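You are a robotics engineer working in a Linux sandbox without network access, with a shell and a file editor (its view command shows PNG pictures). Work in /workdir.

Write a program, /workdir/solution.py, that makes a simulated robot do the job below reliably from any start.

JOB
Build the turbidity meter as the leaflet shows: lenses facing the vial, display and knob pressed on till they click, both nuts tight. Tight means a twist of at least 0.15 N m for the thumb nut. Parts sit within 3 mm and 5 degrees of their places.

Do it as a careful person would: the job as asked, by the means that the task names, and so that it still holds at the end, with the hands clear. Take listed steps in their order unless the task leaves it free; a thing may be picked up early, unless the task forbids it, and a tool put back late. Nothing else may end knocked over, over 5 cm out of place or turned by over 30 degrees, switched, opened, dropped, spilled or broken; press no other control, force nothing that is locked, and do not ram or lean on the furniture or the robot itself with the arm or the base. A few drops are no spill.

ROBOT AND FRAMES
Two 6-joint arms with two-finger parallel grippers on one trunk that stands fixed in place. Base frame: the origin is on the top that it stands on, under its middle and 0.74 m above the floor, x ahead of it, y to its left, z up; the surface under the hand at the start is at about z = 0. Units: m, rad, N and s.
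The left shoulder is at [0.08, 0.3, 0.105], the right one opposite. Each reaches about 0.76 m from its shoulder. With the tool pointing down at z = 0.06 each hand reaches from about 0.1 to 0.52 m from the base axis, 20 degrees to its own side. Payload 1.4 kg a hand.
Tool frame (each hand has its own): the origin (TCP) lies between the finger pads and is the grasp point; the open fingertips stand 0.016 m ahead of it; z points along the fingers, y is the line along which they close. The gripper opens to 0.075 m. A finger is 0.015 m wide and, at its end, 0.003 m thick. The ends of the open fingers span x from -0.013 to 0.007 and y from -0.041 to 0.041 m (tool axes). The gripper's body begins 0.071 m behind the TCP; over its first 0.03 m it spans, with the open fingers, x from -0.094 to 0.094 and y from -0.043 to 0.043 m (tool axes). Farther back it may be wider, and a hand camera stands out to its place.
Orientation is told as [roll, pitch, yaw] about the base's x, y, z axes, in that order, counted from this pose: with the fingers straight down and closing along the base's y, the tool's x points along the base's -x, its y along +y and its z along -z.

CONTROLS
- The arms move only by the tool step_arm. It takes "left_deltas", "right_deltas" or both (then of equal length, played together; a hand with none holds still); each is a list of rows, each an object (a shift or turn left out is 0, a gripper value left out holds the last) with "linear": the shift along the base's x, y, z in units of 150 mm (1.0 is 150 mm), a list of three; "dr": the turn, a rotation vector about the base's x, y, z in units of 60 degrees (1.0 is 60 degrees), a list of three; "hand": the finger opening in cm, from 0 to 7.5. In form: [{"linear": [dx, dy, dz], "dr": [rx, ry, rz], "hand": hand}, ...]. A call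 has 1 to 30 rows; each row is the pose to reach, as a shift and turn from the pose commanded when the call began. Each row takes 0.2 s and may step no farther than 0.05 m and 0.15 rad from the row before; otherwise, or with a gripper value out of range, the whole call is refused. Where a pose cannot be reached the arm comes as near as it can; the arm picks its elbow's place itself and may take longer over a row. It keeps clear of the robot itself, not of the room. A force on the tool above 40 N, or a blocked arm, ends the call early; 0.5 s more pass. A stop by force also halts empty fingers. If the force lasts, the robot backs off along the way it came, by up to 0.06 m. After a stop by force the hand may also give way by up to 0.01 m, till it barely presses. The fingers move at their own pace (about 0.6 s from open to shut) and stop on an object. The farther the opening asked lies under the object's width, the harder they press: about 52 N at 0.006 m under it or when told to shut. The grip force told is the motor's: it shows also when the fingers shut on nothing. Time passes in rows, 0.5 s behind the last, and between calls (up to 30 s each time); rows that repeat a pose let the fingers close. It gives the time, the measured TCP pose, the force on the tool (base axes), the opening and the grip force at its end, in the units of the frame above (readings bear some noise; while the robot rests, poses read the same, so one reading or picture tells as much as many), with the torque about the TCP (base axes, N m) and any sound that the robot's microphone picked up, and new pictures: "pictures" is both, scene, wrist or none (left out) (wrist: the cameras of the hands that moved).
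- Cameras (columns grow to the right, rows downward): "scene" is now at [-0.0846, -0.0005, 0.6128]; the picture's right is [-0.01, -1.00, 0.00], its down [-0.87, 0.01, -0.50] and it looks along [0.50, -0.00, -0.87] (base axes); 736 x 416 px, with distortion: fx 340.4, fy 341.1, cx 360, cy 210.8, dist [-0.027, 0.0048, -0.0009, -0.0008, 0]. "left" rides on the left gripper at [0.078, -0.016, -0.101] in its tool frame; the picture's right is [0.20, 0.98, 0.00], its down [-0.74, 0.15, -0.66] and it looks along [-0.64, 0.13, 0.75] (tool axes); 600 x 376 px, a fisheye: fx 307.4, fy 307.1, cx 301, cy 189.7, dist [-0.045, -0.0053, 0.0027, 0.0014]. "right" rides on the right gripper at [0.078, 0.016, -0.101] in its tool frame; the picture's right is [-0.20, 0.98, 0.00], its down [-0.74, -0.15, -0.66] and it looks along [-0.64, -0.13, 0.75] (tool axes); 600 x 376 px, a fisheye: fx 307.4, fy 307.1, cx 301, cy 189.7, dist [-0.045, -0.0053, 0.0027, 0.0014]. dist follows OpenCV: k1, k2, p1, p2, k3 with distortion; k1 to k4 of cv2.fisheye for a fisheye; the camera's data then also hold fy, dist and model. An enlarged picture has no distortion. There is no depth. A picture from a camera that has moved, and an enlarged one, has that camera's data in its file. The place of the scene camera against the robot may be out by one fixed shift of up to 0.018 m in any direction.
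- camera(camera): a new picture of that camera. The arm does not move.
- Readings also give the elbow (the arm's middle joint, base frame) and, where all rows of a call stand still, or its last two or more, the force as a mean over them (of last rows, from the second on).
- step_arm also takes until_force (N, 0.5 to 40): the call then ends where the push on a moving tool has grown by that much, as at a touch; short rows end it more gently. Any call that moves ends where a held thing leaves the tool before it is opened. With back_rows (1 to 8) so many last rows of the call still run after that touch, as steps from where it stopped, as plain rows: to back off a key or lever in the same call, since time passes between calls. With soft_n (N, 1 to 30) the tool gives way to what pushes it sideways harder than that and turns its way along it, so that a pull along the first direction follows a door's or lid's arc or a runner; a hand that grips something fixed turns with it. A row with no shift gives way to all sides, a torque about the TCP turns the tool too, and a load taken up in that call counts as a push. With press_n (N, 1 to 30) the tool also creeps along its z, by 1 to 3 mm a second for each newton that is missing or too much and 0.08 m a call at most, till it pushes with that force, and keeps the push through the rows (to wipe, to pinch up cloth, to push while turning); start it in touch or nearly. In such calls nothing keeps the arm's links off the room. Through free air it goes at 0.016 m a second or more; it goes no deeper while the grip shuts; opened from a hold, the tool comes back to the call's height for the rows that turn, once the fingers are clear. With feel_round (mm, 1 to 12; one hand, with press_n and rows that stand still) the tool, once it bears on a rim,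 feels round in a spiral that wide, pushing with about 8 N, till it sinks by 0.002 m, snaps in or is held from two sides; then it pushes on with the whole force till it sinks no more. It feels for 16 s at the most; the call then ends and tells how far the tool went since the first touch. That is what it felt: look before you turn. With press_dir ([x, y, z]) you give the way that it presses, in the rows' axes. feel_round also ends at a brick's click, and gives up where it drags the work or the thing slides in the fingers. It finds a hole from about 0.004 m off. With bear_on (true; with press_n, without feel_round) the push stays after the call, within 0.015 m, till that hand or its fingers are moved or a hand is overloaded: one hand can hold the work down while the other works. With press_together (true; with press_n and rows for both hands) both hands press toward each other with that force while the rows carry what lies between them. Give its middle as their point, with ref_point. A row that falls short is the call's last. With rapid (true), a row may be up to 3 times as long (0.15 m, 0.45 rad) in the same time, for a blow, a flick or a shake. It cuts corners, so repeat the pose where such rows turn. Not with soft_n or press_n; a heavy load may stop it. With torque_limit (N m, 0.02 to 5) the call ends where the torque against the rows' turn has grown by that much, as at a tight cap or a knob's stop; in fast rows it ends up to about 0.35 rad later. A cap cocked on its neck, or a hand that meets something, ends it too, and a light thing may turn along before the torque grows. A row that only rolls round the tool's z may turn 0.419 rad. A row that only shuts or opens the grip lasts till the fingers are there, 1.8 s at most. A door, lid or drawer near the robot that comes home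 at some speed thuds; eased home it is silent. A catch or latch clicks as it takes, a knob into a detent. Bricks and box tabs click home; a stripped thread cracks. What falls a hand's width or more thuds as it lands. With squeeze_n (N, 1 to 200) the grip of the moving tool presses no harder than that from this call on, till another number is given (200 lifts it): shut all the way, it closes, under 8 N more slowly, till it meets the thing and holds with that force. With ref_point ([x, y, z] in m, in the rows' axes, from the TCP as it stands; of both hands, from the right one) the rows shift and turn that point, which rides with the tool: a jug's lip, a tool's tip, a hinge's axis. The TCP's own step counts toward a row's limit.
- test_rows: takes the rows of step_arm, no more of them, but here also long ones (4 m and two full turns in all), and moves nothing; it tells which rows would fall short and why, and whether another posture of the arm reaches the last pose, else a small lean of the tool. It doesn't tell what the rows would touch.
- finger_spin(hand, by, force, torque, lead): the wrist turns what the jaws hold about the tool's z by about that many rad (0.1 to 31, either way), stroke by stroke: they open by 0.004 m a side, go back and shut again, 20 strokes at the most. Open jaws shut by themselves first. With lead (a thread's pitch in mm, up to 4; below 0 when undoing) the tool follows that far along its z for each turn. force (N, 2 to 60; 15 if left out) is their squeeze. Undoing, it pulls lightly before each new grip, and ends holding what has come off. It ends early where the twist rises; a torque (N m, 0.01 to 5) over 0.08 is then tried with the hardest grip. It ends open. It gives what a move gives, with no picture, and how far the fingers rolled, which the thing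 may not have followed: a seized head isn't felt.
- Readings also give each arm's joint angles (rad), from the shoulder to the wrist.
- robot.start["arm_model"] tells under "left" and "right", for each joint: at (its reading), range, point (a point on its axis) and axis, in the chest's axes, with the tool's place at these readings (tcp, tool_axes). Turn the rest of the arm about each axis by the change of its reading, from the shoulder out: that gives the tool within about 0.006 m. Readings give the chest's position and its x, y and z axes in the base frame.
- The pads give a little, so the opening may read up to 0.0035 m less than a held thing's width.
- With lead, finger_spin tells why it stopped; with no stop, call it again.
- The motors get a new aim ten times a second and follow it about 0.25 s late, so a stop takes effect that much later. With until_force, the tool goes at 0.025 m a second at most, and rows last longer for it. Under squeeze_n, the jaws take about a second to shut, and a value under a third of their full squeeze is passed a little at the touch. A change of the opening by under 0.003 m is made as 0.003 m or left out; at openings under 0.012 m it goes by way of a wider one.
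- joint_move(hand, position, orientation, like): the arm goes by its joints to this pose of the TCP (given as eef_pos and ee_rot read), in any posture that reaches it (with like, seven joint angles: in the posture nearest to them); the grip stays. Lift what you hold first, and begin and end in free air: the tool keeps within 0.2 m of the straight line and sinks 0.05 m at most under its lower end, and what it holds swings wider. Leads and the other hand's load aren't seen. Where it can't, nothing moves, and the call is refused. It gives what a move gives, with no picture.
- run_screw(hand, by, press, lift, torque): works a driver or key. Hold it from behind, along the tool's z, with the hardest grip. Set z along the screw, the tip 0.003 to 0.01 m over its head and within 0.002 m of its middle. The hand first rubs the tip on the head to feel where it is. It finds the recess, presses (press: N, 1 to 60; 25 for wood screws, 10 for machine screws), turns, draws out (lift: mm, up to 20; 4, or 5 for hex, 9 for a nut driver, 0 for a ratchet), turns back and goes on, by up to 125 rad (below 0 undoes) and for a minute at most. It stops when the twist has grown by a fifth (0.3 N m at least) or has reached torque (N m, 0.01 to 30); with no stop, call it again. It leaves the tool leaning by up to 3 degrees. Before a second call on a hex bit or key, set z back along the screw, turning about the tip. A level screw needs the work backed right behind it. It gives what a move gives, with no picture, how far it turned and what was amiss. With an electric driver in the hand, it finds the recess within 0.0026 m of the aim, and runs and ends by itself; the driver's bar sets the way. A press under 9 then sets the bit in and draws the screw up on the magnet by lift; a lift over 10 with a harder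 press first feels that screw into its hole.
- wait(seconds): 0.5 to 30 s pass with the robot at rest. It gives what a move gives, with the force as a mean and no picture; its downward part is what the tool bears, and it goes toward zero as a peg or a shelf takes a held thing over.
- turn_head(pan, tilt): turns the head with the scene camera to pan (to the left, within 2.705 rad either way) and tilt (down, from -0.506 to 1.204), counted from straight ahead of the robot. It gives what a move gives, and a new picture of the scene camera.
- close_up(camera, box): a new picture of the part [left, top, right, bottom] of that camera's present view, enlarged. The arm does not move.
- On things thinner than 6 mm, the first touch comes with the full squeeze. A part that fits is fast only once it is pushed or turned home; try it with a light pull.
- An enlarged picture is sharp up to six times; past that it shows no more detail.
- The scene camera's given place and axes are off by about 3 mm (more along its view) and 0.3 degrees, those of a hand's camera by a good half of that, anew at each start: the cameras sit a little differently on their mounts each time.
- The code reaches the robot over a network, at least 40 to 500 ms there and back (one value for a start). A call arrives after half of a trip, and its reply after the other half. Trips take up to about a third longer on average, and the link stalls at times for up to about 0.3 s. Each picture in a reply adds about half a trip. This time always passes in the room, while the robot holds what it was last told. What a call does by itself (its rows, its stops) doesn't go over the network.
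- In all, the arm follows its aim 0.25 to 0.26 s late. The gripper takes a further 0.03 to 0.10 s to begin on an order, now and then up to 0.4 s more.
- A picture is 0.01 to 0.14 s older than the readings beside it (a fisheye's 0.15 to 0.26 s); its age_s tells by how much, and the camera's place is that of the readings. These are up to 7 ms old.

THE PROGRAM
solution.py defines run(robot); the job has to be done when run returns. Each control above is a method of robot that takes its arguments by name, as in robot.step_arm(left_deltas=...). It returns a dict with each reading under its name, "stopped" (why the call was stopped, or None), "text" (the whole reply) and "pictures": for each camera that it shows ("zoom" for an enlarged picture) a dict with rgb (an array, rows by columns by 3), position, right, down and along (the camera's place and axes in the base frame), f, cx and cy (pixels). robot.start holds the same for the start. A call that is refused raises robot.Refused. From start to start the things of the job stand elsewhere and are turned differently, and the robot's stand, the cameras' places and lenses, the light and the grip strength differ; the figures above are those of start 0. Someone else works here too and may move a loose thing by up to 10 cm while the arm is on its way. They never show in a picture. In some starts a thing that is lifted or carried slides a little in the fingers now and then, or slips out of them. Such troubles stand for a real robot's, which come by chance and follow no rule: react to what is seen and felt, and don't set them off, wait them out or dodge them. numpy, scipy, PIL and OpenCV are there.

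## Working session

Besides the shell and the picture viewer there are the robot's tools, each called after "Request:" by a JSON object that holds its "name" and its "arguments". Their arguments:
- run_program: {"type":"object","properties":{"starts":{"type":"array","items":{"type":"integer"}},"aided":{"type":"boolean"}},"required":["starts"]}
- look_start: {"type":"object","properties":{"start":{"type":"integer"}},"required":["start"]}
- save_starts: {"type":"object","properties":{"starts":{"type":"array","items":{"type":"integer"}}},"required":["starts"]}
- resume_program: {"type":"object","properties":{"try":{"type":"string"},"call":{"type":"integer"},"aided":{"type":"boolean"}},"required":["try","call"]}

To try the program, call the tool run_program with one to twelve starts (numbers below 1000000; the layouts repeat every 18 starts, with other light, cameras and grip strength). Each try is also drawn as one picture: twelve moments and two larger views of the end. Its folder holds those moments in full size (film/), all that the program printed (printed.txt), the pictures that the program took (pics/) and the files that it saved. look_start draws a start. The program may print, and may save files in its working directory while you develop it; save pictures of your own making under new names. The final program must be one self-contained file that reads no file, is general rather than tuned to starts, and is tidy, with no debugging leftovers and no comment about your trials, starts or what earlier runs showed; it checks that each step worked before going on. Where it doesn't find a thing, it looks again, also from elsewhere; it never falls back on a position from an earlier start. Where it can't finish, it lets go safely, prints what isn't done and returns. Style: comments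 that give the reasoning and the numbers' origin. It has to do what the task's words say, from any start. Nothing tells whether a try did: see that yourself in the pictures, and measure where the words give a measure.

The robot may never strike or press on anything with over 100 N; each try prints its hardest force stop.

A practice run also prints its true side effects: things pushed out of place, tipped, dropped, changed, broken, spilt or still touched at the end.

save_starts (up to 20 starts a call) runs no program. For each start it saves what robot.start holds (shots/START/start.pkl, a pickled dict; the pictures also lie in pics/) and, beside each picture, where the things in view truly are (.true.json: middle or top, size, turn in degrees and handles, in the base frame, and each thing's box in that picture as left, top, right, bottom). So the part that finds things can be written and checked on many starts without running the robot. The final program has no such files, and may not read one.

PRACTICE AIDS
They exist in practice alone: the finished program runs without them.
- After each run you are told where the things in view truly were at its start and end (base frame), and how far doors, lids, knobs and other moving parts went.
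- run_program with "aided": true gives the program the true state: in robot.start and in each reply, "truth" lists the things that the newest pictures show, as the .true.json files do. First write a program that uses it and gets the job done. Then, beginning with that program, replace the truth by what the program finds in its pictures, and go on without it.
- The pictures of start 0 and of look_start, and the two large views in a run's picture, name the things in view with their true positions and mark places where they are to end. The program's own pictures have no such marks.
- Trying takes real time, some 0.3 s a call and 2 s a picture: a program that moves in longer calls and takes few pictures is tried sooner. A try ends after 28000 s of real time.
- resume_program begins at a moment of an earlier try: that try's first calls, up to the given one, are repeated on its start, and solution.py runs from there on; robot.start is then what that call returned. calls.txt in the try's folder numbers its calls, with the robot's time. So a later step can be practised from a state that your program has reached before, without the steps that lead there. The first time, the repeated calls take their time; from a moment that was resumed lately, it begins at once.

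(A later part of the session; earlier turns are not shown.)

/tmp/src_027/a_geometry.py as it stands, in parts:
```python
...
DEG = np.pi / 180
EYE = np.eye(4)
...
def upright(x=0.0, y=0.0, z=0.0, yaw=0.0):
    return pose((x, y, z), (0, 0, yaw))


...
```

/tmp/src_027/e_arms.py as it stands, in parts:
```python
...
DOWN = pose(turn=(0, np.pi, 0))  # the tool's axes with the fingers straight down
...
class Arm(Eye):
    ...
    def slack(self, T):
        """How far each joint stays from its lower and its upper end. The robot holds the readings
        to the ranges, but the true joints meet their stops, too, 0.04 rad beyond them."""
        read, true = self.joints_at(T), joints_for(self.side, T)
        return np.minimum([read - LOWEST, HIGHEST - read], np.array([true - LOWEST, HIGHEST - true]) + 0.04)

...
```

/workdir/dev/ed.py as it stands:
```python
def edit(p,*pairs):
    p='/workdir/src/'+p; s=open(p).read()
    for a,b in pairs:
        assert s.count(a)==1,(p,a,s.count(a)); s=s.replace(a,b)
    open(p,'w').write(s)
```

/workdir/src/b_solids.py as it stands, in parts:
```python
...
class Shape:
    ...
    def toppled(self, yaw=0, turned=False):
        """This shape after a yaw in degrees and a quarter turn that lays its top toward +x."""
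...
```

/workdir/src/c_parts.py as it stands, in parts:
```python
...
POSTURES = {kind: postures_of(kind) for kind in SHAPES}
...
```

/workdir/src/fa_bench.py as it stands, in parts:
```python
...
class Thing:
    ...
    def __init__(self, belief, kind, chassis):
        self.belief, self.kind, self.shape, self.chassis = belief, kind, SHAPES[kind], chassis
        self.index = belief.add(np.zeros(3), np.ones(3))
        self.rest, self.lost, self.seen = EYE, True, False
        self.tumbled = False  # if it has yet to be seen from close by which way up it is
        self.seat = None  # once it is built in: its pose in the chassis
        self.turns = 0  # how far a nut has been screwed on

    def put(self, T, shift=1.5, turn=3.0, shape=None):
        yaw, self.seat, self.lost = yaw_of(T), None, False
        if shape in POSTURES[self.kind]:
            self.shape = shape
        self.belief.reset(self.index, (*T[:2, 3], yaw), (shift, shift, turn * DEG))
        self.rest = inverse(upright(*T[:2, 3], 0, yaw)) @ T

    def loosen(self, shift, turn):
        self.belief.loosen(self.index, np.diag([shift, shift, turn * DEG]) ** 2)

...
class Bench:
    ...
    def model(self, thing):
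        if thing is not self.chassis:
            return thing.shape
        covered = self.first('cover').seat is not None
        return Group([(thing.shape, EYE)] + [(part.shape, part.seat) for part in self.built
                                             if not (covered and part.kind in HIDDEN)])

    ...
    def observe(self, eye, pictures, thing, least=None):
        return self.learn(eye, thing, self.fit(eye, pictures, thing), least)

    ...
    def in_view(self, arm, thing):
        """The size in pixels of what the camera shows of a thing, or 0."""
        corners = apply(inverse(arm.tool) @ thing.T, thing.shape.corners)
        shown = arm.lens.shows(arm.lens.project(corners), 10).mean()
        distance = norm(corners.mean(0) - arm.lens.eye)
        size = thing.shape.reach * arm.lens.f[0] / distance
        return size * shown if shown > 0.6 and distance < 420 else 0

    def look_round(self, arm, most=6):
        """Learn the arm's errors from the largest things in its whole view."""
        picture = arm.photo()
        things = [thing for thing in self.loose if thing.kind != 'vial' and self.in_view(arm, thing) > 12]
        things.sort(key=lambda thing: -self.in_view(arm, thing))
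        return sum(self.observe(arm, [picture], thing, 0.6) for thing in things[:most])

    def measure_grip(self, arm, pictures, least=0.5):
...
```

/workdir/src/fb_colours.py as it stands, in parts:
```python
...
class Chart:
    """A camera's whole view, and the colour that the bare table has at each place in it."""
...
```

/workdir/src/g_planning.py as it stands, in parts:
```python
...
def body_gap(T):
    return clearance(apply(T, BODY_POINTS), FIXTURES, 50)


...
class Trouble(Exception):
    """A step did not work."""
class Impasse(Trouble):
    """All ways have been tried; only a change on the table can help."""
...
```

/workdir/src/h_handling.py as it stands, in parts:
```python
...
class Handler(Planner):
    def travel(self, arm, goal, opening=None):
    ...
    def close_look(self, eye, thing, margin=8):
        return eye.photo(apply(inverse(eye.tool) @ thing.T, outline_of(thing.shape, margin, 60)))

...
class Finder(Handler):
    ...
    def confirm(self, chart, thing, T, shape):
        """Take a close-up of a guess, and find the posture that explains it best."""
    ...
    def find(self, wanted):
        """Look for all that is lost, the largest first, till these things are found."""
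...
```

```bash
cd /workdir; cat src/h_handling.py
```

```text
# ----------------------------------------------------------------------------
# Picking up and setting down.
# ----------------------------------------------------------------------------

def apart(A, B):
    """How far two tool poses lie apart; a turn counts as it shows 30 mm from the grasp point."""
    miss = difference(A, B)
    return norm(miss[:3]) + 30 * norm(miss[3:])


class Handler(Planner):
    def travel(self, arm, goal, opening=None):
        self.give_way(arm)
        width = max(arm.opening, opening or 0)
        path = self.way_to(arm, goal, width, 0 if arm.held else 95)
        if opening and opening > arm.opening + 3 and arm.tool[2, 3] < 92:
            # The fingers open only over the tallest part, the 64 mm of a stud.
            rise = next(i for i, q in enumerate(path) if forward(arm.side, q)[2, 3] > 90 or i > 3)
            follow(arm, path[:rise + 1])
            path = path[rise + 1:]
        follow(arm, path, opening)

    def come_to(self, arm, T, within):
        """Settle at a pose till the readings agree with it."""
        for _ in range(3):
            if arm.go(T):
                raise Trouble(f'the {arm.side} hand was stopped')
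            if apart(arm.tool, T) < within:
                break

    def close_look(self, eye, thing, margin=8):
        return eye.photo(apply(inverse(eye.tool) @ thing.T, outline_of(thing.shape, margin, 60)))

    def pick(self, move):
        arm, thing, grasp = move.arm, move.thing, move.grasp
        lift, rest = lift_for(thing, thing.T, thing.T @ grasp.T), thing.rest
        if grasp.turn is not None:
            lift += 30  # else the camera may be level with the part
        self.travel(arm, raised(thing.T @ grasp.T, lift + 18), grasp.opening)
        thing.loosen(1.5, 2)
        self.look_round(arm)
        # Sideways errors are taken out while the fingers are still well over the part.
        if norm(difference(arm.tool, raised(thing.T @ grasp.T, lift))[:2]) > 4:
            self.come_to(arm, raised(thing.T @ grasp.T, lift + 8), 4)
        for count in range(3):
            self.come_to(arm, raised(thing.T @ grasp.T, lift), 1.2)
            picture = self.close_look(arm, thing)
            fit = self.fit(arm, [picture], thing) if count else self.fit_either_way(arm, picture, thing)
            if not self.learn(arm, thing, fit):
                thing.lost = True
                raise Trouble(f'the {thing.kind} is not where it was')
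            if thing.rest is not rest:
                raise Trouble(f'the {thing.kind} stands the other way round')
            if apart(arm.tool, raised(thing.T @ grasp.T, lift)) < 2:
                break
        arm.go(thing.T @ grasp.T, stride=8)
        if apart(arm.tool, thing.T @ grasp.T) > 2.5:
            arm.go(thing.T @ grasp.T)
        if apart(arm.tool, thing.T @ grasp.T) > 6:
            grasp.cost += 1
            raise Trouble(f'the fingers do not get round the {thing.kind}')
        arm.set_fingers(0, squeeze_n=30 if thing.kind == 'vial' else 200)
        arm.held, arm.grasp, arm.grip = thing, grasp, inverse(arm.tool) @ thing.T
        arm.grip[1, 3] = inverse(grasp.T)[1, 3]  # the fingers have centred it
        arm.go(raised(arm.tool, 10))
        if move.turn is not None:
            arm.grip, thing.shape, thing.tumbled = arm.grip @ move.turn, thing.shape.righted, True
        if move.seat is not None:
            self.check_grip(arm)
        elif not self.holds(arm):
            raise Trouble(f'the {thing.kind} is not in the hand')

    def holds(self, arm):
        """The pads give, so the opening reads up to 3.5 mm under the width."""
        return -4.5 < arm.opening - arm.grasp.width < 2

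    def check_grip(self, arm, picture=None):
        if not self.holds(arm):
            raise Trouble(f'the {arm.held.kind} is not in the hand')
        if not self.measure_grip(arm, [picture or arm.photo(apply(arm.grip, outline_of(arm.held.shape, 8, 60)))]):
            # It may have slid out of that picture.
            if not self.measure_grip(arm, [arm.photo(apply(arm.grip, outline_of(arm.held.shape, 20, 60)))], 0.35):
                raise Trouble(f'the {arm.held.kind} cannot be made out in the hand')

    def let_go(self, arm):
        """Open the fingers, and lift them clear of the part."""
        thing, T = arm.held, arm.tool @ arm.grip
        arm.set_fingers(min(75, arm.grasp.width + 6))
        arm.held = None
        arm.go(raised(arm.tool, lift_for(thing, T, arm.tool) + 6))

    def set_down(self, arm, spot):
        thing = arm.held
        self.travel(arm, raised(spot, 12) @ inverse(arm.grip))
        self.look_round(arm)
        if self.holds(arm):
            self.measure_grip(arm, [arm.photo(apply(arm.grip, outline_of(thing.shape, 12, 60)))])
        else:
            raise Trouble(f'the {thing.kind} is not in the hand')
        self.come_to(arm, raised(spot, 5) @ inverse(arm.grip), 1.5)
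        # The arm lags by up to 4 mm, so the part just touches the table.
        arm.go(raised(spot, -4) @ inverse(arm.grip), stride=4, bearing=True)
        T = arm.tool @ arm.grip
        thing.put(upright(*T[:2, 3], 0, yaw_of(T)))
        self.let_go(arm)
        thing.lost = not self.observe(arm, [self.close_look(arm, thing)], thing)


# ----------------------------------------------------------------------------
# Finding the parts.
# ----------------------------------------------------------------------------

class Finder(Handler):
    def hover(self, arm, x, y):
        """Hold the hand camera 230 mm over the table, looking outward past this place."""
        away = np.array([x, y]) - shoulder(arm.side)[:2]
        self.travel(arm, upright(x, y, 130, 0.5 * np.arctan2(away[1], away[0])) @ DOWN, None if arm.held else 75)

    def charts(self):
        """Views of the table: from the head past the arms in two postures, then from the hands."""
        swings = (1.8, 0) if abs(self.arms[0].joints[0]) + abs(self.arms[1].joints[0]) > 0.2 else (None, 1.8)
        for swing in swings:
            for arm in self.arms if swing is not None else ():
                self.park(arm, swing)
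            chart = Chart(self.head, np.array([280, 0, 0]))
            self.find_leaflet(chart.picture)
            yield chart
        for arm in self.arms:
            for x, y in ((330, 80), (200, 80), (330, 300), (230, 330), (150, 490)):
                self.hover(arm, x, y * SIDES[arm.side])
                self.look_round(arm)
                yield Chart(arm, arm.tool[:3, 3] * [1, 1, 0])

    def find_leaflet(self, picture):
        """It stands behind the parts and faces the robot; the arms have to keep off it."""
        tool = self.head.tool
        found = [match for yaw in np.arange(-10, 11, 2) * DEG for y in (-170, 0, 170)
                 for match in sweep(picture, LEAFLET, inverse(tool) @ upright(510, y, 0, yaw), [], 3, 90, tool[:2, :3])]
        score, T = max(found, key=lambda match: match[0])
        say('LEAFLET', round(score, 2), (tool @ T)[:3, 3])
        if score > 0.3:
            self.clutter = [(LEAFLET, tool @ T)]

    def postures(self, thing):
        """All parts stand upright at first; one that is lost later on may have toppled."""
        return POSTURES[thing.kind] if thing.seen and thing is not self.chassis else [self.model(thing)]

    def judge(self, chart, picture, thing, shape, place):
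        """Match a close-up in colours and in edges; returns the sum of both scores, pose and fit."""
        step = float(np.clip(shape.reach / 16, 0.8, 4))
        likeness, T = max(chart.matches(picture, shape, turns_of(shape, place, step), 15, step),
                          key=lambda match: match[0])
        if likeness < 0.55:
            say('   JUDGE', thing.kind, self.postures(thing).index(shape), round(likeness, 2))
            return 0, T, None
        # Its place is left open, so that the filter ties it to this camera's errors.
        thing.put(T, 25, 5, shape)
        fit = self.fit_either_way(chart.eye, picture, thing, 6)
        say('   JUDGE', thing.kind, self.postures(thing).index(shape), round(likeness, 2), round(fit.quality, 2))
        return likeness + fit.quality, thing.T, fit

    def confirm(self, chart, thing, T, shape):
        """Take a close-up of a guess, and find the posture that explains it best."""
        thing.put(T, shape=shape)
        picture = self.close_look(chart.eye, thing, 18)
        shapes = self.postures(thing)
        verdicts = [self.judge(chart, picture, thing, shape, T[:3, 3]) for shape in shapes]
        best = np.argmax([verdict[0] for verdict in verdicts])
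        score, T, fit = verdicts[best]
        thing.put(T, 25, 5, shapes[best])
        thing.lost = not (score > 1.3 and self.learn(chart.eye, thing, fit))
        thing.tumbled, thing.seen = len(shapes) > 1, thing.seen or not thing.lost
        say('  CONFIRM', thing.kind, chart.eye.side, 'posture', best, T[:2, 3], round(yaw_of(thing.T) / DEG), round(score, 2), 'NO' if thing.lost else '')
        return not thing.lost

    def examine(self, thing):
        """See from close by which way up a part is, unless no hand has room there."""
        views = [(arm, upright(*thing.T[:2, 3], 90, yaw * DEG) @ DOWN)
                 for arm in self.arms for yaw in range(-120, 121, 30)]
        arm, T = max(views, key=lambda view: min(view[0].slack(view[1]).min(), 0.3) + body_gap(view[1]) / 50)
        thing.tumbled = False
        if body_gap(T) > 30:
            self.travel(arm, T, 75)
            thing.lost = True
            self.look_round(arm)
            self.confirm(Chart(arm, thing.T[:3, 3]), thing, thing.T, thing.shape)
            thing.tumbled = False

    def search(self, chart, thing):
        origin, tried = apply(chart.eye.tool, chart.picture.eye), 0
        others = self.standing(self.members(thing))
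        for likeness, T, shape in chart.guesses(self.postures(thing)):
            if likeness < 0.5 or tried == 4:
                break
            middle = apply(T, shape.middle * [1, 1, 0.5])
            behind = cast(self.clutter, origin, unit(middle - origin)[None])[0][0] < norm(middle - origin) - 30
            if not behind and clearance(middle[None], others + FIXTURES) > 4:
                tried += 1
                if self.confirm(chart, thing, T, shape):
                    break

    def find(self, wanted):
        """Look for all that is lost, the largest first, till these things are found."""
        charts = self.charts()
        while any(thing.lost for thing in wanted):
            chart = next(charts, None)
            if chart is None:
                return False
            for thing in sorted(self.things, key=lambda thing: -thing.shape.reach):
                if thing.lost:
                    self.search(chart, thing)
        return True

    def survey(self):
        """Find all parts; then a hand camera shows how far the head camera is out."""
        self.find(self.things)
        for arm in self.arms:
            self.hover(arm, 270, 110 * SIDES[arm.side])
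            self.look_round(arm)
        self.park(arm)
        self.find_leaflet(self.head.photo())
```

```bash
cd /workdir; cat src/i_building.py
```

```text
# ----------------------------------------------------------------------------
# Building a part in.
# ----------------------------------------------------------------------------

class Search:
    """Where a seat's mouth may lie round its measured pose, given the dips that missed it."""

    def __init__(self, kind):
        # The third axis is a turn, told as the shift that it gives the part's ends.
        self.lever = 0 if kind in ROUND else SHAPES[kind].high[:2].max()
        ticks = np.arange(-15, 16) * 0.2
        self.places = np.stack(np.meshgrid(ticks, ticks, ticks[7:-7]), -1)
        square = dot(self.places[..., :2], self.places[..., :2])
        self.chance = ((np.exp(-square / (2 * 0.6 ** 2)) + 0.04 * np.exp(-square / (2 * 1.6 ** 2)))
                       * np.exp(-0.5 * (self.places[..., 2] / (0.01 + 0.3 * DEG * self.lever)) ** 2))

    def missed(self, at):
        """The seats have about half a millimetre of play to each side."""
        self.chance *= 1 - 0.8 * (np.abs(self.places - [*at[:2], at[5] * self.lever]).max(-1) < 0.5)

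    def best(self):
        x, y, end = self.places.reshape(-1, 3)[gaussian_filter(self.chance, 2).argmax()]
        return np.array([x, y, 0, 0, 0, end / max(self.lever, 1)])


LEVEL = np.array([1, 1, 0, 0, 0, 1])  # the parts of a change that keep a thing level
STIFFNESS = 0.7  # N per mm that the aim lies beyond the hand; 0.4 to 1.1 over the table
TOUCH = 6  # N: the joints' friction alone reads as up to 4


class Builder(Finder):
    def aim(self, move, height, aside=np.zeros(6)):
        """The tool's pose with the held part that far over its seat."""
        return self.chassis.T @ raised(changed(move.seat, aside * LEVEL), height) @ inverse(move.arm.grip)

    def offset(self, move):
        """How the held part lies from its seat, in the chassis' axes."""
        return difference(inverse(self.chassis.T) @ move.arm.tool @ move.arm.grip, move.seat)

    def see_chassis(self, arm, pictures):
        if not self.observe(arm, pictures, self.chassis, 0.4):
            # A push may have shifted it.
            self.chassis.loosen(8, 4)
            if not self.observe(arm, pictures[:1], self.chassis):
                self.chassis.lost = True
                raise Trouble('the chassis is not where it was')

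    def sight(self, move):
        """Measure the chassis, the very feature that takes the part, and the part in the fingers."""
        arm, thing, seat = move.arm, move.thing, SEATS[move.thing.kind]
        if not self.holds(arm):
            raise Trouble(f'the {thing.kind} is not in the hand')
        carrier = self.first(seat.carrier)
        mouth = outline_of(thing.shape, 6, 60) * [1, 1, 0] + seat.gates[0] * UP
        points = np.vstack([apply(arm.grip, outline_of(thing.shape, 3, 60)),
                            apply(inverse(arm.tool) @ self.chassis.T @ move.seat, mouth)])
        pictures = [arm.photo(), arm.photo(points)]
        self.see_chassis(arm, pictures)
        on_pin = thing.kind in ('nut', 'knob')
        guide, place = (PIN, raised(move.seat, seat.gates[0])) if on_pin else (carrier.shape, carrier.seat)
        if place is not None:
            C = inverse(arm.tool) @ self.chassis.T
            fit = locate(pictures[1:], guide, C @ place, spread([0.6, 0.6, 0.3], [0.1, 0.1, 0.5], C),
                         self.scene(arm, [carrier]))
            if fit.quality > guide.sure and fit.count > 30:
                found = changed(place, difference(inverse(C) @ fit.T, place) * [1, 1, 0, 0, 0, not on_pin])
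                move.seat = found @ inverse(place) @ move.seat
                if not on_pin:
                    carrier.seat = found
        self.check_grip(arm, pictures[1])
        T = self.aim(move, 2)
        if arm.slack(T).min() < -0.03 or room(T, arm.opening + 4, self.obstacles()) < 0.1:
            raise Trouble(f'the {thing.kind} cannot be brought home as it is held')

    def approach(self, move):
        """Bring the held part over the mouth of its seat."""
        arm, seat = move.arm, SEATS[move.thing.kind]
        self.chassis.loosen(1, 0.5)
        # The cover would hide the chassis, so it first hovers beside it, away from the camera's side.
        side = np.sign((inverse(self.chassis.T) @ self.aim(move, 0) @ arm.lens.T)[1, 3])
        aside = np.array([0, -60 * side * (move.thing.kind == 'cover'), 0, 0, 0, 0])
        self.travel(arm, self.aim(move, seat.free + 16, aside))
        self.sight(move)
        self.come_to(arm, self.aim(move, seat.free + 9, aside), 1.5)
        self.sight(move)
        if seat.free > seat.gates[0]:
            self.come_to(arm, self.aim(move, seat.free + 6), 1)
        # From here on the hand comes from above each time, and its misses are learned as a bias.
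        arm.lag = np.zeros(6)

    def push(self, move, force, bottom=-np.inf):
        """Lower the aim till the part bears with this force, clicks, or is down at `bottom`."""
        arm = move.arm
        for _ in range(6):
            missing = force - arm.reading('wrist_force')[2]
            if missing < 1 or self.link.clicked or self.offset(move)[2] < bottom + 1:
                break
            if arm.go(raised(arm.aimed, -np.clip(missing / move.stiffness, 2, 10)), stride=4, bearing=True):
                break
            say('    push', dv(self.offset(move)), arm.reading('wrist_force'))

    def dip(self, move, gate, aside, force, bottom):
        """Lower the part at one spot till it bears with this force; returns where it stops. It
        always comes from the same side, so that the joints' friction errs alike each time."""
        arm = move.arm
        arm.go(self.aim(move, gate + 9, aside + [1.5, 1.5, 0, 0, 0, 0]), self.aim(move, gate + 4, aside),
               self.aim(move, gate - force / move.stiffness, aside), stride=5, bearing=True)
        self.push(move, force, bottom)
        if not self.holds(arm):
            raise Trouble(f'the {move.thing.kind} is not in the hand')
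        felt, beyond = arm.reading('wrist_force')[2], (arm.tool - arm.aimed)[2, 3]
        if felt > 4 and beyond > 4:
            move.stiffness = np.clip(felt / beyond, 0.45, 1.1)
        say('  DIP', dv(self.offset(move)), 'aim', dv(aside * LEVEL)[[0, 1, 5]], 'gate', gate, 'beyond', round(beyond, 1), 'F', arm.reading('wrist_force'))
        return self.offset(move)

    def feel_bias(self, move, gate):
        """By how much the hand misses its aim when it comes down at this gate.

        Pictures tell least well how far along the line of sight a part is. So where there is room,
        it is touched down well beside its mouth, whose height is known.
        """
        arm, beside = move.arm, np.array([0, -5, 0, 0, 0, 0])
        if gate != SEATS[move.thing.kind].free:
            arm.go(self.aim(move, gate + 12), self.aim(move, gate + 5), stride=6, bearing=True)
            return self.offset(move)
        at = self.dip(move, gate, beside, TOUCH, gate - 5)
        if abs(gate - at[2]) < 4:
            ray = unit(arm.grip[:3, 3] - arm.lens.eye)
            arm.grip[:3, 3] += ray * (gate - at[2]) / (arm.tool[2, :3] @ ray)
        return at - beside

    def enter(self, move, gate, bottom, bias):
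        """Dip the part at a gate till it goes through, and down to the height `bottom`."""
        arm, kind, search = move.arm, move.thing.kind, Search(move.thing.kind)
        # The display's pins take 9 N even when they fit. The cover, caught on one stud, pivots
        # in the fingers at 3 N; it is set on lightly, and only pushed when it lies as meant.
        force, first_stop = {'display': (13, bottom), 'cover': (3, gate)}.get(kind, (TOUCH, bottom))
        for count in range(32):
            if count % 8 == 7:
                arm.go(self.aim(move, gate + 9), stride=5, bearing=True)
                self.sight(move)
                bias = self.feel_bias(move, gate)
            wanted = search.best()
            aside = wanted - bias
            at = self.dip(move, gate, aside, force, first_stop)
            bias = bias + 0.6 * (at - wanted)
            if kind == 'cover':
                if count % 3 < 2 and norm((at - wanted) * [1, 1, 0, 0, 0, search.lever]) > 0.5:
                    continue
                self.push(move, TOUCH, bottom)
            height = self.offset(move)[2]
            down = height < bottom + 1 + (gate - bottom) / 5
            if down and kind in CLICKING:
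                self.push(move, 30)
            if self.link.clicked or (down and kind not in CLICKING):
                return bias
            search.missed(at)
            if down or kind == 'cover' or height < gate - 3:
                # It has jammed halfway, which may have turned it in the fingers.
                arm.go(self.aim(move, gate + 9, aside), stride=5, bearing=True)
                self.check_grip(arm)
        arm.grasp.cost += 2
        raise Trouble(f'the {kind} does not go in')

    def inspect(self, arm, thing, seat):
        """How a part lies from this pose in the chassis, or None if it is not seen near it."""
        self.chassis.loosen(1.5, 1)
        self.observe(arm, [arm.photo()], self.chassis, 0.4)
        C = inverse(arm.tool) @ self.chassis.T
        fit = locate([self.close_look(arm, thing)], thing.shape, C @ seat, spread([1, 1, 3], 2, C),
                     self.scene(arm, [thing]), 4, up=C[:3, 2])
        miss = difference(inverse(C) @ fit.T, seat)
        say('   SEATED', thing.kind, dv(miss), round(fit.quality, 2))
        return miss if fit.quality > 0.4 else None

    def fit_in(self, move):
        arm, thing, seat = move.arm, move.thing, SEATS[move.thing.kind]
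        self.approach(move)
        self.link.clicked = False
        bias = self.feel_bias(move, seat.gates[0])
        for gate, bottom in zip(seat.gates, [gate + 7 for gate in seat.gates[1:]] + [seat.rest]):
            bias = self.enter(move, gate, bottom, bias)
        # It is let go under a light push, so that it neither drops nor springs aside.
        rest = seat.rest * (thing.kind == 'nut')
        arm.go(self.aim(move, rest - 4, -bias), stride=6, bearing=True)
        thing.seat = raised(move.seat, rest)
        self.let_go(arm)
        miss = self.inspect(arm, thing, thing.seat)
        if thing.kind in CLICKING:
            return
        if miss is None:
            thing.seat, thing.lost = None, True
            raise Trouble(f'the {thing.kind} is not seen in its seat')
        # A part that is not home lies on the rim; with one edge on the lowest, it tilts by 4 degrees.
        high = miss[2] > 1 + (seat.gates[-1] - seat.rest) / 2
        if high or norm(miss[3:5]) > 3.5 * DEG:
            thing.put(self.chassis.T @ changed(thing.seat, miss))
            raise Trouble(f'the {thing.kind} is not home')


# ----------------------------------------------------------------------------
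# Screwing a nut down. It takes six turns of 1 mm, clockwise from above.
# ----------------------------------------------------------------------------

class Strokes:
    """An arm's way round a nut: the yaws from `first` down to `last`, with one grasp."""

    def __init__(self, arm, nut, grasp, first, last):
        self.arm, self.nut, self.grasp, self.first, self.last = arm, nut, grasp, first, last

    def at(self, yaw, height=0):
        """The pads cover the nut's knurled rim all the way down if it counts as halfway."""
        return upright(*self.nut.T[:2, 3], SEATS['nut'].places[0][2, 3] + 3 + height, yaw) @ self.grasp.T

    @property
    def middle(self):
        return (self.first + self.last) / 2

    @property
    def yaw(self):
        return self.middle + wrap(yaw_of(self.arm.tool @ inverse(self.grasp.T)) - self.middle)

    def path(self, yaws, height=0):
        return [self.arm.joints_at(self.at(yaw, height)) for yaw in yaws]

    def turn_to(self, yaw, step=0.13, height=0, **options):
        yaws = np.linspace(self.yaw, yaw, int(abs(yaw - self.yaw) / step) + 2)[1:]
        return self.arm.play(self.path(yaws, height), **options)


class Screwer(Builder):
    OPENING = 34  # 5 mm clear of the nut on each side

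    def strokes_for(self, nut):
        """The longest free way round a nut. Near the mast, a tool that leans away gets farther."""
        things, options = self.obstacles(nut), []
        yaws = np.arange(126) * np.pi / 31.5
        for arm, grasp in itertools.product(self.arms, GRASPS[nut.shape][:7]):
            strokes = Strokes(arm, nut, grasp, 0, 0)
            free = [strain(arm, T, 25) < 1.3 and room(T, self.OPENING, things) > 1 for T in map(strokes.at, yaws[:63])]
            for run in re.finditer('1+', ''.join(str(int(value)) for value in 2 * free)):
                first, last = yaws[run.end() - 1], yaws[run.start()]
                options.append((min(first - last, 3) - grasp.cost / 2, Strokes(arm, nut, grasp, first, last)))
        options.sort(key=lambda option: -option[0])
        return (strokes for _, strokes in options
                if strokes.first - strokes.last > 0.8 and self.allowed(strokes.arm, strokes.at(strokes.middle)))

    def trim(self, strokes):
        """Keep the strokes within the robot's own margin round its body."""
        ends = []
        for end in (strokes.first, strokes.last):
            yaws = np.linspace(strokes.middle, end, 16)
            short = self.short_rows(strokes.arm, strokes.path(yaws))
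            ends.append(yaws[max(0, short[0] - 2)] if short else end)
        strokes.first, strokes.last = ends

    def regrip(self, strokes, yaw, squeeze):
        arm = strokes.arm
        arm.set_fingers(self.OPENING)
        if strokes.turn_to(yaw):
            raise Trouble('the hand was stopped beside the nut')
        self.come_to(arm, strokes.at(yaw), 1.5)
        arm.set_fingers(0, squeeze_n=squeeze)
        if abs(arm.opening - 23) > 3:
            raise Trouble('the nut is not between the fingers')

    def wrench(self, strokes):
        """Twist slowly with the full grip, bearing down so that the chassis stays put. Returns if
        the twist rose by 0.25 N m, which leaves a margin over the 0.15 N m asked for."""
        arm, start = strokes.arm, min(strokes.first, max(strokes.yaw, strokes.middle + 0.3))
        self.regrip(strokes, start, 200)
        arm.go(strokes.at(start, -9), bearing=True)
        stopped = strokes.turn_to(start - 0.55, 0.02, -9, torque_limit=0.25, bearing=True)
        say('  WRENCH', round((start - strokes.yaw) / DEG), arm.reading('ft_torque'), arm.reading('wrist_force'), stopped)
        arm.go(strokes.at(strokes.yaw, -2), bearing=True)
        return 'torque' in (stopped or '')

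    def tighten(self, nut):
        for strokes in self.strokes_for(nut):
            arm = strokes.arm
            self.travel(arm, strokes.at(strokes.middle, 28), self.OPENING)
            self.trim(strokes)
            say('  RANGE', arm.side, strokes.grasp.pitch, round(strokes.first - strokes.last, 2))
            if strokes.first - strokes.last > 0.7:
                break
        else:
            raise Trouble('no hand can turn the nut')
        self.come_to(arm, strokes.at(strokes.middle, 22), 1.5)
        miss = self.inspect(arm, nut, nut.seat)
        if miss is not None:
            nut.seat = changed(nut.seat, miss * [0.5, 0.5, 0, 0, 0, 0])
        self.come_to(arm, strokes.at(strokes.middle), 1.5)
        tight, limit = False, nut.turns + 10
        while not tight and nut.turns < limit:
            # A light grip slips before the thread or the chassis' hold on the table gives.
            self.regrip(strokes, strokes.first, 12)
            stopped = strokes.turn_to(strokes.last, torque_limit=0.1)
            nut.turns += max(0.5, strokes.first - strokes.yaw) / (2 * np.pi)
            say('  STROKE', round(nut.turns, 2), dv(difference(arm.tool, strokes.at(strokes.yaw))), arm.reading('ft_torque'), stopped)
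            tight = (stopped or nut.turns > 7.5) and self.wrench(strokes)
        arm.set_fingers(self.OPENING)
        arm.go(strokes.at(strokes.yaw, 25))
        home = raised(nut.seat, SEATS['nut'].places[0][2, 3] - nut.seat[2, 3])
        miss = self.inspect(arm, nut, home)
        # A picture tells its height to 1.5 mm; it has to bear out more if the turns were too few.
        if not tight or miss is None or miss[2] > (4.5 if nut.turns > 5.5 else 2):
            strokes.grasp.cost += 1
            raise Trouble('the nut is not tight')
        nut.seat = home


# ----------------------------------------------------------------------------
# The job.
# ----------------------------------------------------------------------------

class Job(Screwer):
    def __init__(self, robot):
        super().__init__(robot)
        self.done = [self.chassis]

    def advance(self, kind):
        """Make the next move toward building in one part of this kind."""
        parts = [thing for thing in self.things if thing.kind == kind and thing not in self.done]
        if not self.find([self.chassis] + parts[:1] * all(part.lost for part in parts)):
            raise Impasse(f'the {"chassis" if self.chassis.lost else kind} is nowhere to be seen')
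        started = [part for part in parts if part.seat is not None]
        if started:
            self.tighten(started[0])
            self.done.append(started[0])
            return
        for part in parts:
            if part.tumbled and not part.lost:
                self.examine(part)
                return
        moves = [move for move in (self.plan(part) for part in parts if not part.lost) if move]
        if not moves:
            for part in parts:
                part.lost = True
            raise Impasse(f'no hand can take the {kind} to its seat')
        move = min(moves, key=lambda move: move.cost)
        say('=====', kind, move.arm.side, 'width', move.grasp.width, 'pitch', move.grasp.pitch, 'cost', round(move.cost, 1), 'turn' if move.turn is not None else 'spot' if move.seat is None else '')
        try:
            self.pick(move)
            if move.seat is None:
                self.set_down(move.arm, move.spot)
            else:
                self.fit_in(move)
        except Trouble:
            move.grasp.cost += 0.5
            raise
        if move.seat is not None and kind != 'nut':
            self.done.append(move.thing)

    def free_hands(self):
        """After a trouble: lift the hands straight out of the work, and set down what they hold."""
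        for arm in self.arms:
            if arm.held and not self.holds(arm):
                arm.held.lost, arm.held = True, None
            if not arm.held and arm.reading('grasp_force') > 3:
                arm.set_fingers(min(75, arm.opening + 8))
            if arm.tool[2, 3] < 125:
                follow(arm, route(arm, raised(arm.tool, 130 - arm.tool[2, 3]), [], 0, 0))
            if arm.held:
                self.find([self.chassis])
                spot = self.spot_for(arm, arm.held, inverse(arm.grip), arm.opening + 6)
                if spot is None:
                    raise Impasse(f'there is no place for the {arm.held.kind}')
                self.set_down(arm, spot)

    def take_step(self, kind):
        """Build in one part of this kind. That takes three moves at most; the rest are for troubles."""
        count, troubled, patience = len(self.done), False, 24
        while patience > 0:
            patience -= 1
            try:
                if troubled:
                    self.free_hands()
                self.advance(kind)
                troubled = False
            except (Trouble, self.link.robot.Refused) as trouble:
                print(f'{kind}: {trouble}')
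                say('TROUBLE', trouble)
                troubled = True
                patience -= 7 * isinstance(trouble, Impasse)
            if len(self.done) > count:
                return
        raise Trouble(f'the {kind} could not be built in')

    def withdraw(self):
        try:
            self.free_hands()
            for arm in self.arms:
                self.park(arm)
        except (Trouble, self.link.robot.Refused) as trouble:
            print(f'The hands are not clear: {trouble}')


def run(robot):
    job = Job(robot)
    try:
        job.survey()
        for kind in STEPS:
            job.take_step(kind)
    except (Trouble, robot.Refused) as trouble:
        print(f'Stopped: {trouble}')
    job.withdraw()
    left = STEPS[len(job.done) - 1:]
    print(f'Not built in: {", ".join(left)}.' if left else 'The meter is built.')
```

```bash
cd /workdir; cat dev/tail.py dev/ck.py dev/e9.py dev/build.sh dev/sum.sh dev/offline.py dev/t4.py
```

```text
# ---- development only ----
import pickle, time as _time, traceback
np.set_printoptions(precision=2, suppress=True, linewidth=200)
KIND={'meter chassis':'chassis','optics block':'block','lamp card':'lamp','beam sensor card':'beam','scatter sensor card':'scatter','main board':'board','battery pack':'battery','display module':'display','meter cover':'cover','thumb nut':'nut','reading knob':'knob','measuring vial':'vial','light hood':'hood'}
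_F=open('log.txt','w'); _N=[0]; _LINK=[None]
def say(*a): print(*a,file=_F,flush=True)
def dv(d): return np.r_[d[:3],d[3:]/DEG]
_call=Link.call
def _logged(self,name,**k):
    _LINK[0]=self; before=self.last; r=_call(self,name,**k); _N[0]+=1
    if 'left_eef_pos' in r and name!='turn_head':
        hs=[h for h in SIDES if h+'_deltas' in k or k.get('hand')==h]
        for h in hs:
            n=len(k.get(h+'_deltas',[])); o={a:b for a,b in k.items() if 'deltas' not in a and a!='hand'}
            say(f"#{_N[0]} t={r['t']:.0f} {name[:4]} {h[0]} n={n}",(1000*np.array(r[h+'_eef_pos'])).round(1),'F',np.array(r[h+'_wrist_force']),'Tz',r[h+'_ft_torque'][2],'w',round(1000*r[h+'_gripper_width'],1),r[h+'_grasp_force'],o or '',r['stopped'] or '')
        extra=[l for l in r['text'].split('\n') if not l.startswith(('t:','left_','right_','chest','head pan','left joints','right joints'))]
        if extra: say('      TEXT',' | '.join(extra)[:600])
        keys={a for a in set(r)-set(before)-{'stopped','text','pictures','truth'} if 'allow' not in a and 'mean force' not in a}
        if keys: say('      KEYS',{a:r[a] for a in keys})
    return r
Link.call=_logged
SAVE={'vial','knob','nut','pin','hood','battery','cover','group','block','lamp','beam','scatter','board','display'}
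def _name(shape): return next((n for n,s in {**SHAPES,'pin':PIN,'leaflet':LEAFLET,'f1':FINGERS[1],'f-1':FINGERS[-1]}.items() if s is shape),'group')
def _plain(shape): return [(_plain(s),T) for s,T in shape.members] if isinstance(shape,Group) else _name(shape)
KEEP=False; _locate=locate; _K=[0]
def locate(pictures,shape,prior,covariance,others=(),*a,**k):
    t=_time.process_time(); f=_locate(pictures,shape,prior,covariance,others,*a,**k); _K[0]+=1
    name=_name(shape)
    if name in SAVE and (f.quality<0.62 or KEEP):
        pickle.dump(dict(pics=[{**p.__dict__,'pyramid':{},'rgb':cv2.imencode('.png',p.rgb)[1]} for p in pictures],shape=_plain(shape),prior=prior,cov=covariance,others=[(_plain(s),T) for s,T in others],a=a,k=k,T=f.T),open(f'fit{_K[0]:03d}.pkl','wb'))
    say(f'   fit{_K[0]} {name} q={f.quality:.2f} n={f.count}','d',dv(difference(f.T,prior)),'sd',dv(np.sqrt(np.diag(f.covariance))),f'{_time.process_time()-t:.1f}s')
    if pictures[0].model is None or f.quality<0.5:
        pic=pictures[0]; im=(255*(pic.rgb/255.)**0.75).astype(np.uint8)
        e=Edges(pic,shape,f.T,others,pic.pixel_size(f.T[:3,3]),most=500)
        if len(e.points):
            e.trace(level_for(pic,f.T[:3,3],0.12),5); g,w,J=e.match(f.T,2*np.maximum(np.hypot(0.12,e.vague)/pic.pixel_size(f.T[:3,3]),0.5*e.scale))
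            for p,ww in zip(e.pixels,w): cv2.circle(im,tuple((p*16).astype(int)),18,(0,255,0) if ww>0.4 else (255,0,0),-1,cv2.LINE_AA,4)
        cv2.imwrite(f'fit{_K[0]:03d}.jpg',im[::-1,::-1,::-1] if pic.rgb.shape[1]!=736 else im[...,::-1],[cv2.IMWRITE_JPEG_QUALITY,88])
    return f
def truth_things(reply):
    return [(KIND[t['name']],t) for t in reply.get('truth',[]) if t['name'] in KIND]
def tell_truth(b,kinds=None):
    if 'truth' not in b.link.robot.start: return
    T=truth_things(b.link.call('camera',camera='scene')); c=[t for k,t in T if k=='chassis']
    C=upright(1000*c[0]['centre'][0],1000*c[0]['centre'][1],0,c[0]['yaw']*DEG) if c else b.chassis.T
    for k,t in T:
        if kinds is None or k in kinds:
            p=apply(inverse(C),1000*np.array(t['centre']))
            say('   TRUTH',k,t['centre'],'in chassis',p.round(1),'foot',round(p[2]-500*t['size'][2],1),'yaw',round(wrap(t['yaw']*DEG-yaw_of(C))/DEG,1),'tilt',t.get('tilt'))
import os
def checkpoint(b,step):
    b.link.call('wait',seconds=0.5)
    eye=lambda a:{k:({**v.__dict__,'pyramid':{}} if k=='lens' else v) for k,v in a.__dict__.items() if k not in('link','belief','held','grasp')}
    pickle.dump(dict(step=step,x=b.belief.x,P=b.belief.P,things=[(t.kind,t.index,t.rest,t.seat,t.lost) for t in b.things],done=[b.things.index(t) for t in b.done],
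      arms=[eye(a) for a in b.arms],head=eye(b.head),n=_N[0],clutter=[T for _,T in b.clutter]),open(f'ck{step:02d}.pkl','wb')); say('CHECKPOINT',step,'call',_N[0])
def restore(robot,cls,path=None):
    d=pickle.load(open(path or open('/workdir/dev/resume.txt').read().strip(),'rb'))
    b=cls.__new__(cls); b.link=Link(robot); b.belief=Belief(); b.belief.x,b.belief.P=d['x'],d['P']; b.things=[]; b.clutter=[(LEAFLET,T) for T in d['clutter']]
    def eye(cls,v):
        a=cls.__new__(cls); a.__dict__.update(v); a.link,a.belief=b.link,b.belief; a.held=a.grasp=None
        a.lens=Picture.__new__(Picture); a.lens.__dict__.update(v['lens']); return a
    b.arms=[eye(Arm,v) for v in d['arms']]; b.head=eye(Head,d['head'])
    for kind,index,rest,seat,lost in d['things']:
        t=Thing.__new__(Thing); t.turns=0; t.belief,t.kind,t.shape,t.index,t.rest,t.seat,t.lost=b.belief,kind,SHAPES[kind],index,rest,seat,lost; b.things.append(t)
    b.chassis=b.things[0]; b.done=[b.things[i] for i in d['done']]
    for t in b.things: t.chassis=b.chassis
    _N[0]=d['n']; return b,d['step']
LAST=13
def run(robot):
    if robot.start['t']>1: job,first=restore(robot,Job)
    else: job=Job(robot); first=0
    try:
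        if not first: job.survey()
        say('FOUND',[(t.kind,'LOST' if t.lost else np.r_[t.T[:2,3],yaw_of(t.T)/DEG].round(1).tolist()) for t in job.things]); say('HEAD',dv(job.belief.x[job.head.index]))
        for step in range(first,LAST):
            checkpoint(job,step); job.take_step(STEPS[step]); tell_truth(job,[STEPS[step]])
    except Exception:
        say(traceback.format_exc()); print('Stopped:',traceback.format_exc().splitlines()[-1])
    job.withdraw(); tell_truth(job)
    left=STEPS[len(job.done)-1:]; print(f'Not built in: {", ".join(left)}.' if left else 'The meter is built.'); say('END',left,'cpu',round(_time.process_time()))
def plain(p): return {**p.__dict__,'pyramid':{}}
def run(robot):
    b=Job(robot); b.survey(); start=int(os.getcwd().split('start')[-1]); rng=np.random.default_rng(start)
    spin=start%2
    data=[]
    for thing in b.things[1:]:
        if thing.kind=='cover': continue
        try:
            ways={(arm,g):g.cost for arm in b.arms for g in GRASPS[thing.kind]}
            move=next(b.takes(thing,thing.T,ways)); b.pick(move); arm=move.arm
            things=b.obstacles(thing)
            places=[np.array([x,y,0.]) for x in range(170,400,20) for y in range(-330,331,20) if y*SIDES[arm.side]>-60]
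            pts=np.array([[0,0,5.]])
            place=max(places,key=lambda p:clearance(p+pts,things,200)+rng.uniform(0,10))
            head=np.arctan2(*(place-shoulder(arm.side))[1::-1])
            pitch=-rng.choice([70,90,110,120])*DEG if spin else 0
            T=upright(*place[:2],110 if spin else 90,head+(rng.choice([-1,1])*1.3 if spin else rng.uniform(-1,1)))@pose(turn=(0,max(pitch,-1.45),0))@DOWN
            b.travel(arm,T)
            if spin: arm.set_fingers(min(75,arm.opening+15))
            else: arm.play([arm.joints_at(changed(T,np.r_[0,k*15,0,0,0,0])) for k in (1,2,3)],min(75,arm.opening+10),lag=0)
            arm.held=None; b.link.call('wait',seconds=2)
            b.park(arm)
            tr=[t for k,t in truth_things(b.link.call('camera',camera='scene')) if k==thing.kind]
            if thing.kind=='nut':
                other=[t for t in b.things if t.kind=='nut' and t is not thing][0]
                tr.sort(key=lambda t:-norm(1000*np.array(t['centre'][:2])-other.T[:2,3]))
            if not tr: say('DROPPED',thing.kind,'unseen'); thing.lost=True; continue
            t=tr[0]; c=1000*np.array(t['centre']); say('DROPPED',thing.kind,'moved',round(norm(c[:2]-place[:2])),t)
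            thing.put(upright(c[0],c[1],0,t['yaw']*DEG))
            views=[(b.head.tool,plain(b.head.photo()),plain(b.close_look(b.head,thing,25)))]
            arm=min(b.arms,key=lambda a:abs(norm(c-shoulder(a.side))-280)); head=np.arctan2(*(c-shoulder(arm.side))[1::-1])
            for yaw in (-1.2,1.2):
                b.travel(arm,upright(c[0],c[1],80,head+yaw)@DOWN,75); thing.lost=True; b.look_round(arm); thing.lost=False
                views.append((arm.tool,plain(arm.photo()),plain(b.close_look(arm,thing,14))))
            data.append((thing.kind,t,views)); pickle.dump(data,open('drops.pkl','wb'))
        except Exception:
            say(traceback.format_exc())
            try: b.free_hands()
            except Exception: pass
#!/bin/bash
# usage: build.sh [extra files]
cd /workdir; cat src/*.py "$@" > solution.py; python3 -m py_compile solution.py && wc -l solution.py
#!/bin/bash
# one line per try, plus its troubles
for d in /workdir/runs/$1_start*; do f=$d/log.txt
echo "$(basename $d) $(grep END $f) dips: $(awk '/=====/{if(k)printf "%s:%d ",substr(k,1,4),n; k=$2;n=0} /DIP/{n++} END{print substr(k,1,4)":"n}' $f)"
grep -nE "TROUBLE|Traceback|Error|TEXT" $f | grep -vE "heard: snap$|torque grew" | cut -c1-${2:-150} | head -${3:-5}
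done
"""Offline planning from a checkpoint or from the true layout; the robot's own margin is not known here."""
from dv import *
def say(*a): pass
class FakeLink:
    clicked=False
    def __init__(s,start):
        s.robot=s; s.start=s.last=pickle.load(open(f'/workdir/shots/{start%18}/start.pkl','rb'))
    def call(s,name,**k):
        assert name=='test_rows',name
        return {'text':''}
Planner.give_way=lambda s,a:None
def from_ck(path,cls=Job):
    d=pickle.load(open(path,'rb')); start=int(path.split('_start')[1].split('/')[0])
    b=cls.__new__(cls); b.link=FakeLink(start); b.belief=Belief(); b.belief.x,b.belief.P=d['x'],d['P']; b.things=[]; b.clutter=[(LEAFLET,T) for T in d['clutter']]
    def eye(cls,v):
        a=cls.__new__(cls); a.__dict__.update(v); a.link,a.belief=b.link,b.belief; a.held=a.grasp=None
        a.lens=Picture.__new__(Picture); a.lens.__dict__.update(v['lens']); return a
    b.arms=[eye(Arm,v) for v in d['arms']]; b.head=eye(Head,d['head'])
    for kind,index,rest,seat,lost in d['things']:
        t=Thing(Belief(),kind,None); t.belief,t.index,t.rest,t.seat,t.lost=b.belief,index,rest,seat,lost; b.things.append(t)
    b.chassis=b.things[0]; b.done=[b.things[i] for i in d['done']]
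    for t in b.things: t.chassis=b.chassis
    return b
# identification on the saved drop pictures
from offline import *
import offline
def P(d):
    p=Picture.__new__(Picture); p.__dict__.update(d); p.pyramid={}; return p
class E(Eye):
    fingers=Group([])
    def __init__(s,belief,tool,whole,zoom,side):
        s.belief=belief; s.mount=tool; s.whole,s.zoom=P(whole),P(zoom); s.lens=s.whole; s.side=side
        s.index=belief.add(np.zeros(6),np.repeat([2 if side!='scene' else 4,0.3*DEG],3))
        if side!='scene': s.fingers=fingers_at(75)
    tool=Head.tool; sensitivity=Head.sensitivity
    def photo(s,points=None): return s.whole if points is None else s.zoom
out=[]
import dv
def say(*a): out.append(a)
dv.say=say
for r in sys.argv[1:]:
    for kind,t,views in pickle.load(open(f'/workdir/runs/{r}/drops.pkl','rb')):
        if len(POSTURES[kind])==1: continue
        for k,(tool,whole,zoom) in enumerate(views):
            b=Job.__new__(Job); b.belief=Belief(); b.arms=[]; b.clutter=[]
            b.chassis=Thing(b.belief,'chassis',None); th=Thing(b.belief,kind,b.chassis); th.seen=True; b.things=[b.chassis,th]
            eye=E(b.belief,tool,whole,zoom,'scene' if k==0 else 'hand'); c=1000*np.array(t['centre'])
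            out.clear(); t0=time.time(); b.confirm(Chart(eye,c*[1,1,0]),th,upright(*c[:2]),th.shape)
            J=[f"{a[3]:.2f}"+(f"+{a[4]:.2f}" if len(a)>4 else '     ') for a in out if 'JUDGE' in a[0]]
            print(f"{kind:8s}{t['tilt']:4d}",eye.side[0],'->',POSTURES[kind].index(th.shape),'LOST' if th.lost else '    ',' '.join(J),(th.T[:2,3]-c[:2]).round(0),f'{time.time()-t0:.1f}s')
```

```bash
cd /workdir/dev; cat ed.py; python3 - <<'E'
from ed import edit
edit('fa_bench.py',
("""        self.rest, self.lost, self.seen = EYE, True, False
        self.tumbled = False  # if it has yet to be seen from close by which way up it is
""","""        self.rest, self.lost, self.missed = EYE, True, False
        self.upset = False  # if it may have toppled
        self.doubtful = False  # if it has yet to be seen from close by which way up it is
"""),
("""    def loosen(self, shift, turn):
        self.belief.loosen(self.index, np.diag""","""    def lose(self, fell=False):
        \"\"\"A part missed once has just been moved; after a fall or a second miss it may lie any way.\"\"\"
        self.upset, self.missed, self.lost, self.seat = fell or self.missed, True, True, None

    def loosen(self, shift, turn):
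        self.belief.loosen(self.index, np.diag"""))
edit('h_handling.py',
("""                thing.lost = True
                raise Trouble(f'the {thing.kind} is not where it was')""","""                thing.lose()
                raise Trouble(f'the {thing.kind} is not where it was')"""),
("thing.shape, thing.tumbled = arm.grip @ move.turn","thing.shape, thing.doubtful = arm.grip @ move.turn"),
("""        thing.lost = not self.observe(arm, [self.close_look(arm, thing)], thing)
""","""        if not self.observe(arm, [self.close_look(arm, thing)], thing):
            thing.lose(fell=True)
"""),
("""        \"\"\"All parts stand upright at first; one that is lost later on may have toppled.\"\"\"
        return POSTURES[thing.kind] if thing.seen and thing is not self.chassis else [self.model(thing)]
""","""        return POSTURES[thing.kind] if thing.upset else [self.model(thing)]
"""),
("""        thing.tumbled, thing.seen = len(shapes) > 1, thing.seen or not thing.lost
""","""        thing.doubtful = len(shapes) > 1
"""),
("""        \"\"\"See from close by which way up a part is, unless no hand has room there.\"\"\"
        views = [(arm, upright(*thing.T[:2, 3], 90, yaw * DEG) @ DOWN)
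                 for arm in self.arms for yaw in range(-120, 121, 30)]
        arm, T = max(views, key=lambda view: min(view[0].slack(view[1]).min(), 0.3) + body_gap(view[1]) / 50)
        thing.tumbled = False
        if body_gap(T) > 30:
            self.travel(arm, T, 75)
            thing.lost = True
            self.look_round(arm)
            self.confirm(Chart(arm, thing.T[:3, 3]), thing, thing.T, thing.shape)
            thing.tumbled = False
""","""        \"\"\"See from close by which way up a part is. If that fails, the former verdict stands.\"\"\"
        place, shape, thing.doubtful = thing.T, thing.shape, False
        views = [(arm, upright(*place[:2, 3], max(90, shape.high[2] + 65), yaw * DEG) @ DOWN)
                 for arm in self.arms for yaw in range(-120, 121, 30)]
        arm, T = max(views, key=lambda view: min(view[0].slack(view[1]).min(), 0.3) + body_gap(view[1]) / 50)
        if body_gap(T) > 30:
            self.travel(arm, T, 75)
            self.look_round(arm, without=thing)
            if not self.confirm(Chart(arm, place[:3, 3]), thing, place, shape):
                thing.put(place, 3, 5, shape)
            thing.doubtful = False
"""))
edit('fa_bench.py',
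("""    def look_round(self, arm, most=6):""","""    def look_round(self, arm, without=None):"""),
("""        things = [thing for thing in self.loose if thing.kind != 'vial' and self.in_view(arm, thing) > 12]
""","""        things = [thing for thing in self.loose
                  if thing is not without and thing.kind != 'vial' and self.in_view(arm, thing) > 12]
"""),
("""        return sum(self.observe(arm, [picture], thing, 0.6) for thing in things[:most])
""","""        for thing in things[:6]:
            self.observe(arm, [picture], thing, 0.6)
"""))
edit('i_building.py',
("""            thing.seat, thing.lost = None, True
""","""            thing.lose(fell=True)
"""),
("part.tumbled and","part.doubtful and"),
("""            for part in parts:
                part.lost = True
            raise Impasse(f'no hand""","""            for part in parts:
                part.lose()
            raise Impasse(f'no hand"""),
("""                arm.held.lost, arm.held = True, None
""","""                arm.held.lose(fell=True)
                arm.held = None
"""),
("""        if not self.find([self.chassis] + parts[:1] * all(part.lost for part in parts)):
""","""        if not self.find([self.chassis] + parts[:1] * all(part.lost for part in parts)):
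            for part in parts:
                part.upset = part.lost
"""))
E
cd ..; grep -n "look_round\|tumbled\|\.seen" src/*.py dev/ck.py dev/tail.py
```

```text
def edit(p,*pairs):
    p='/workdir/src/'+p; s=open(p).read()
    for a,b in pairs:
        assert s.count(a)==1,(p,a,s.count(a)); s=s.replace(a,b)
    open(p,'w').write(s)
src/fa_bench.py:147:    def look_round(self, arm, without=None):
src/h_handling.py:43:        self.look_round(arm)
src/h_handling.py:97:        self.look_round(arm)
src/h_handling.py:134:                self.look_round(arm)
src/h_handling.py:186:            self.look_round(arm, without=thing)
src/h_handling.py:221:            self.look_round(arm)
```

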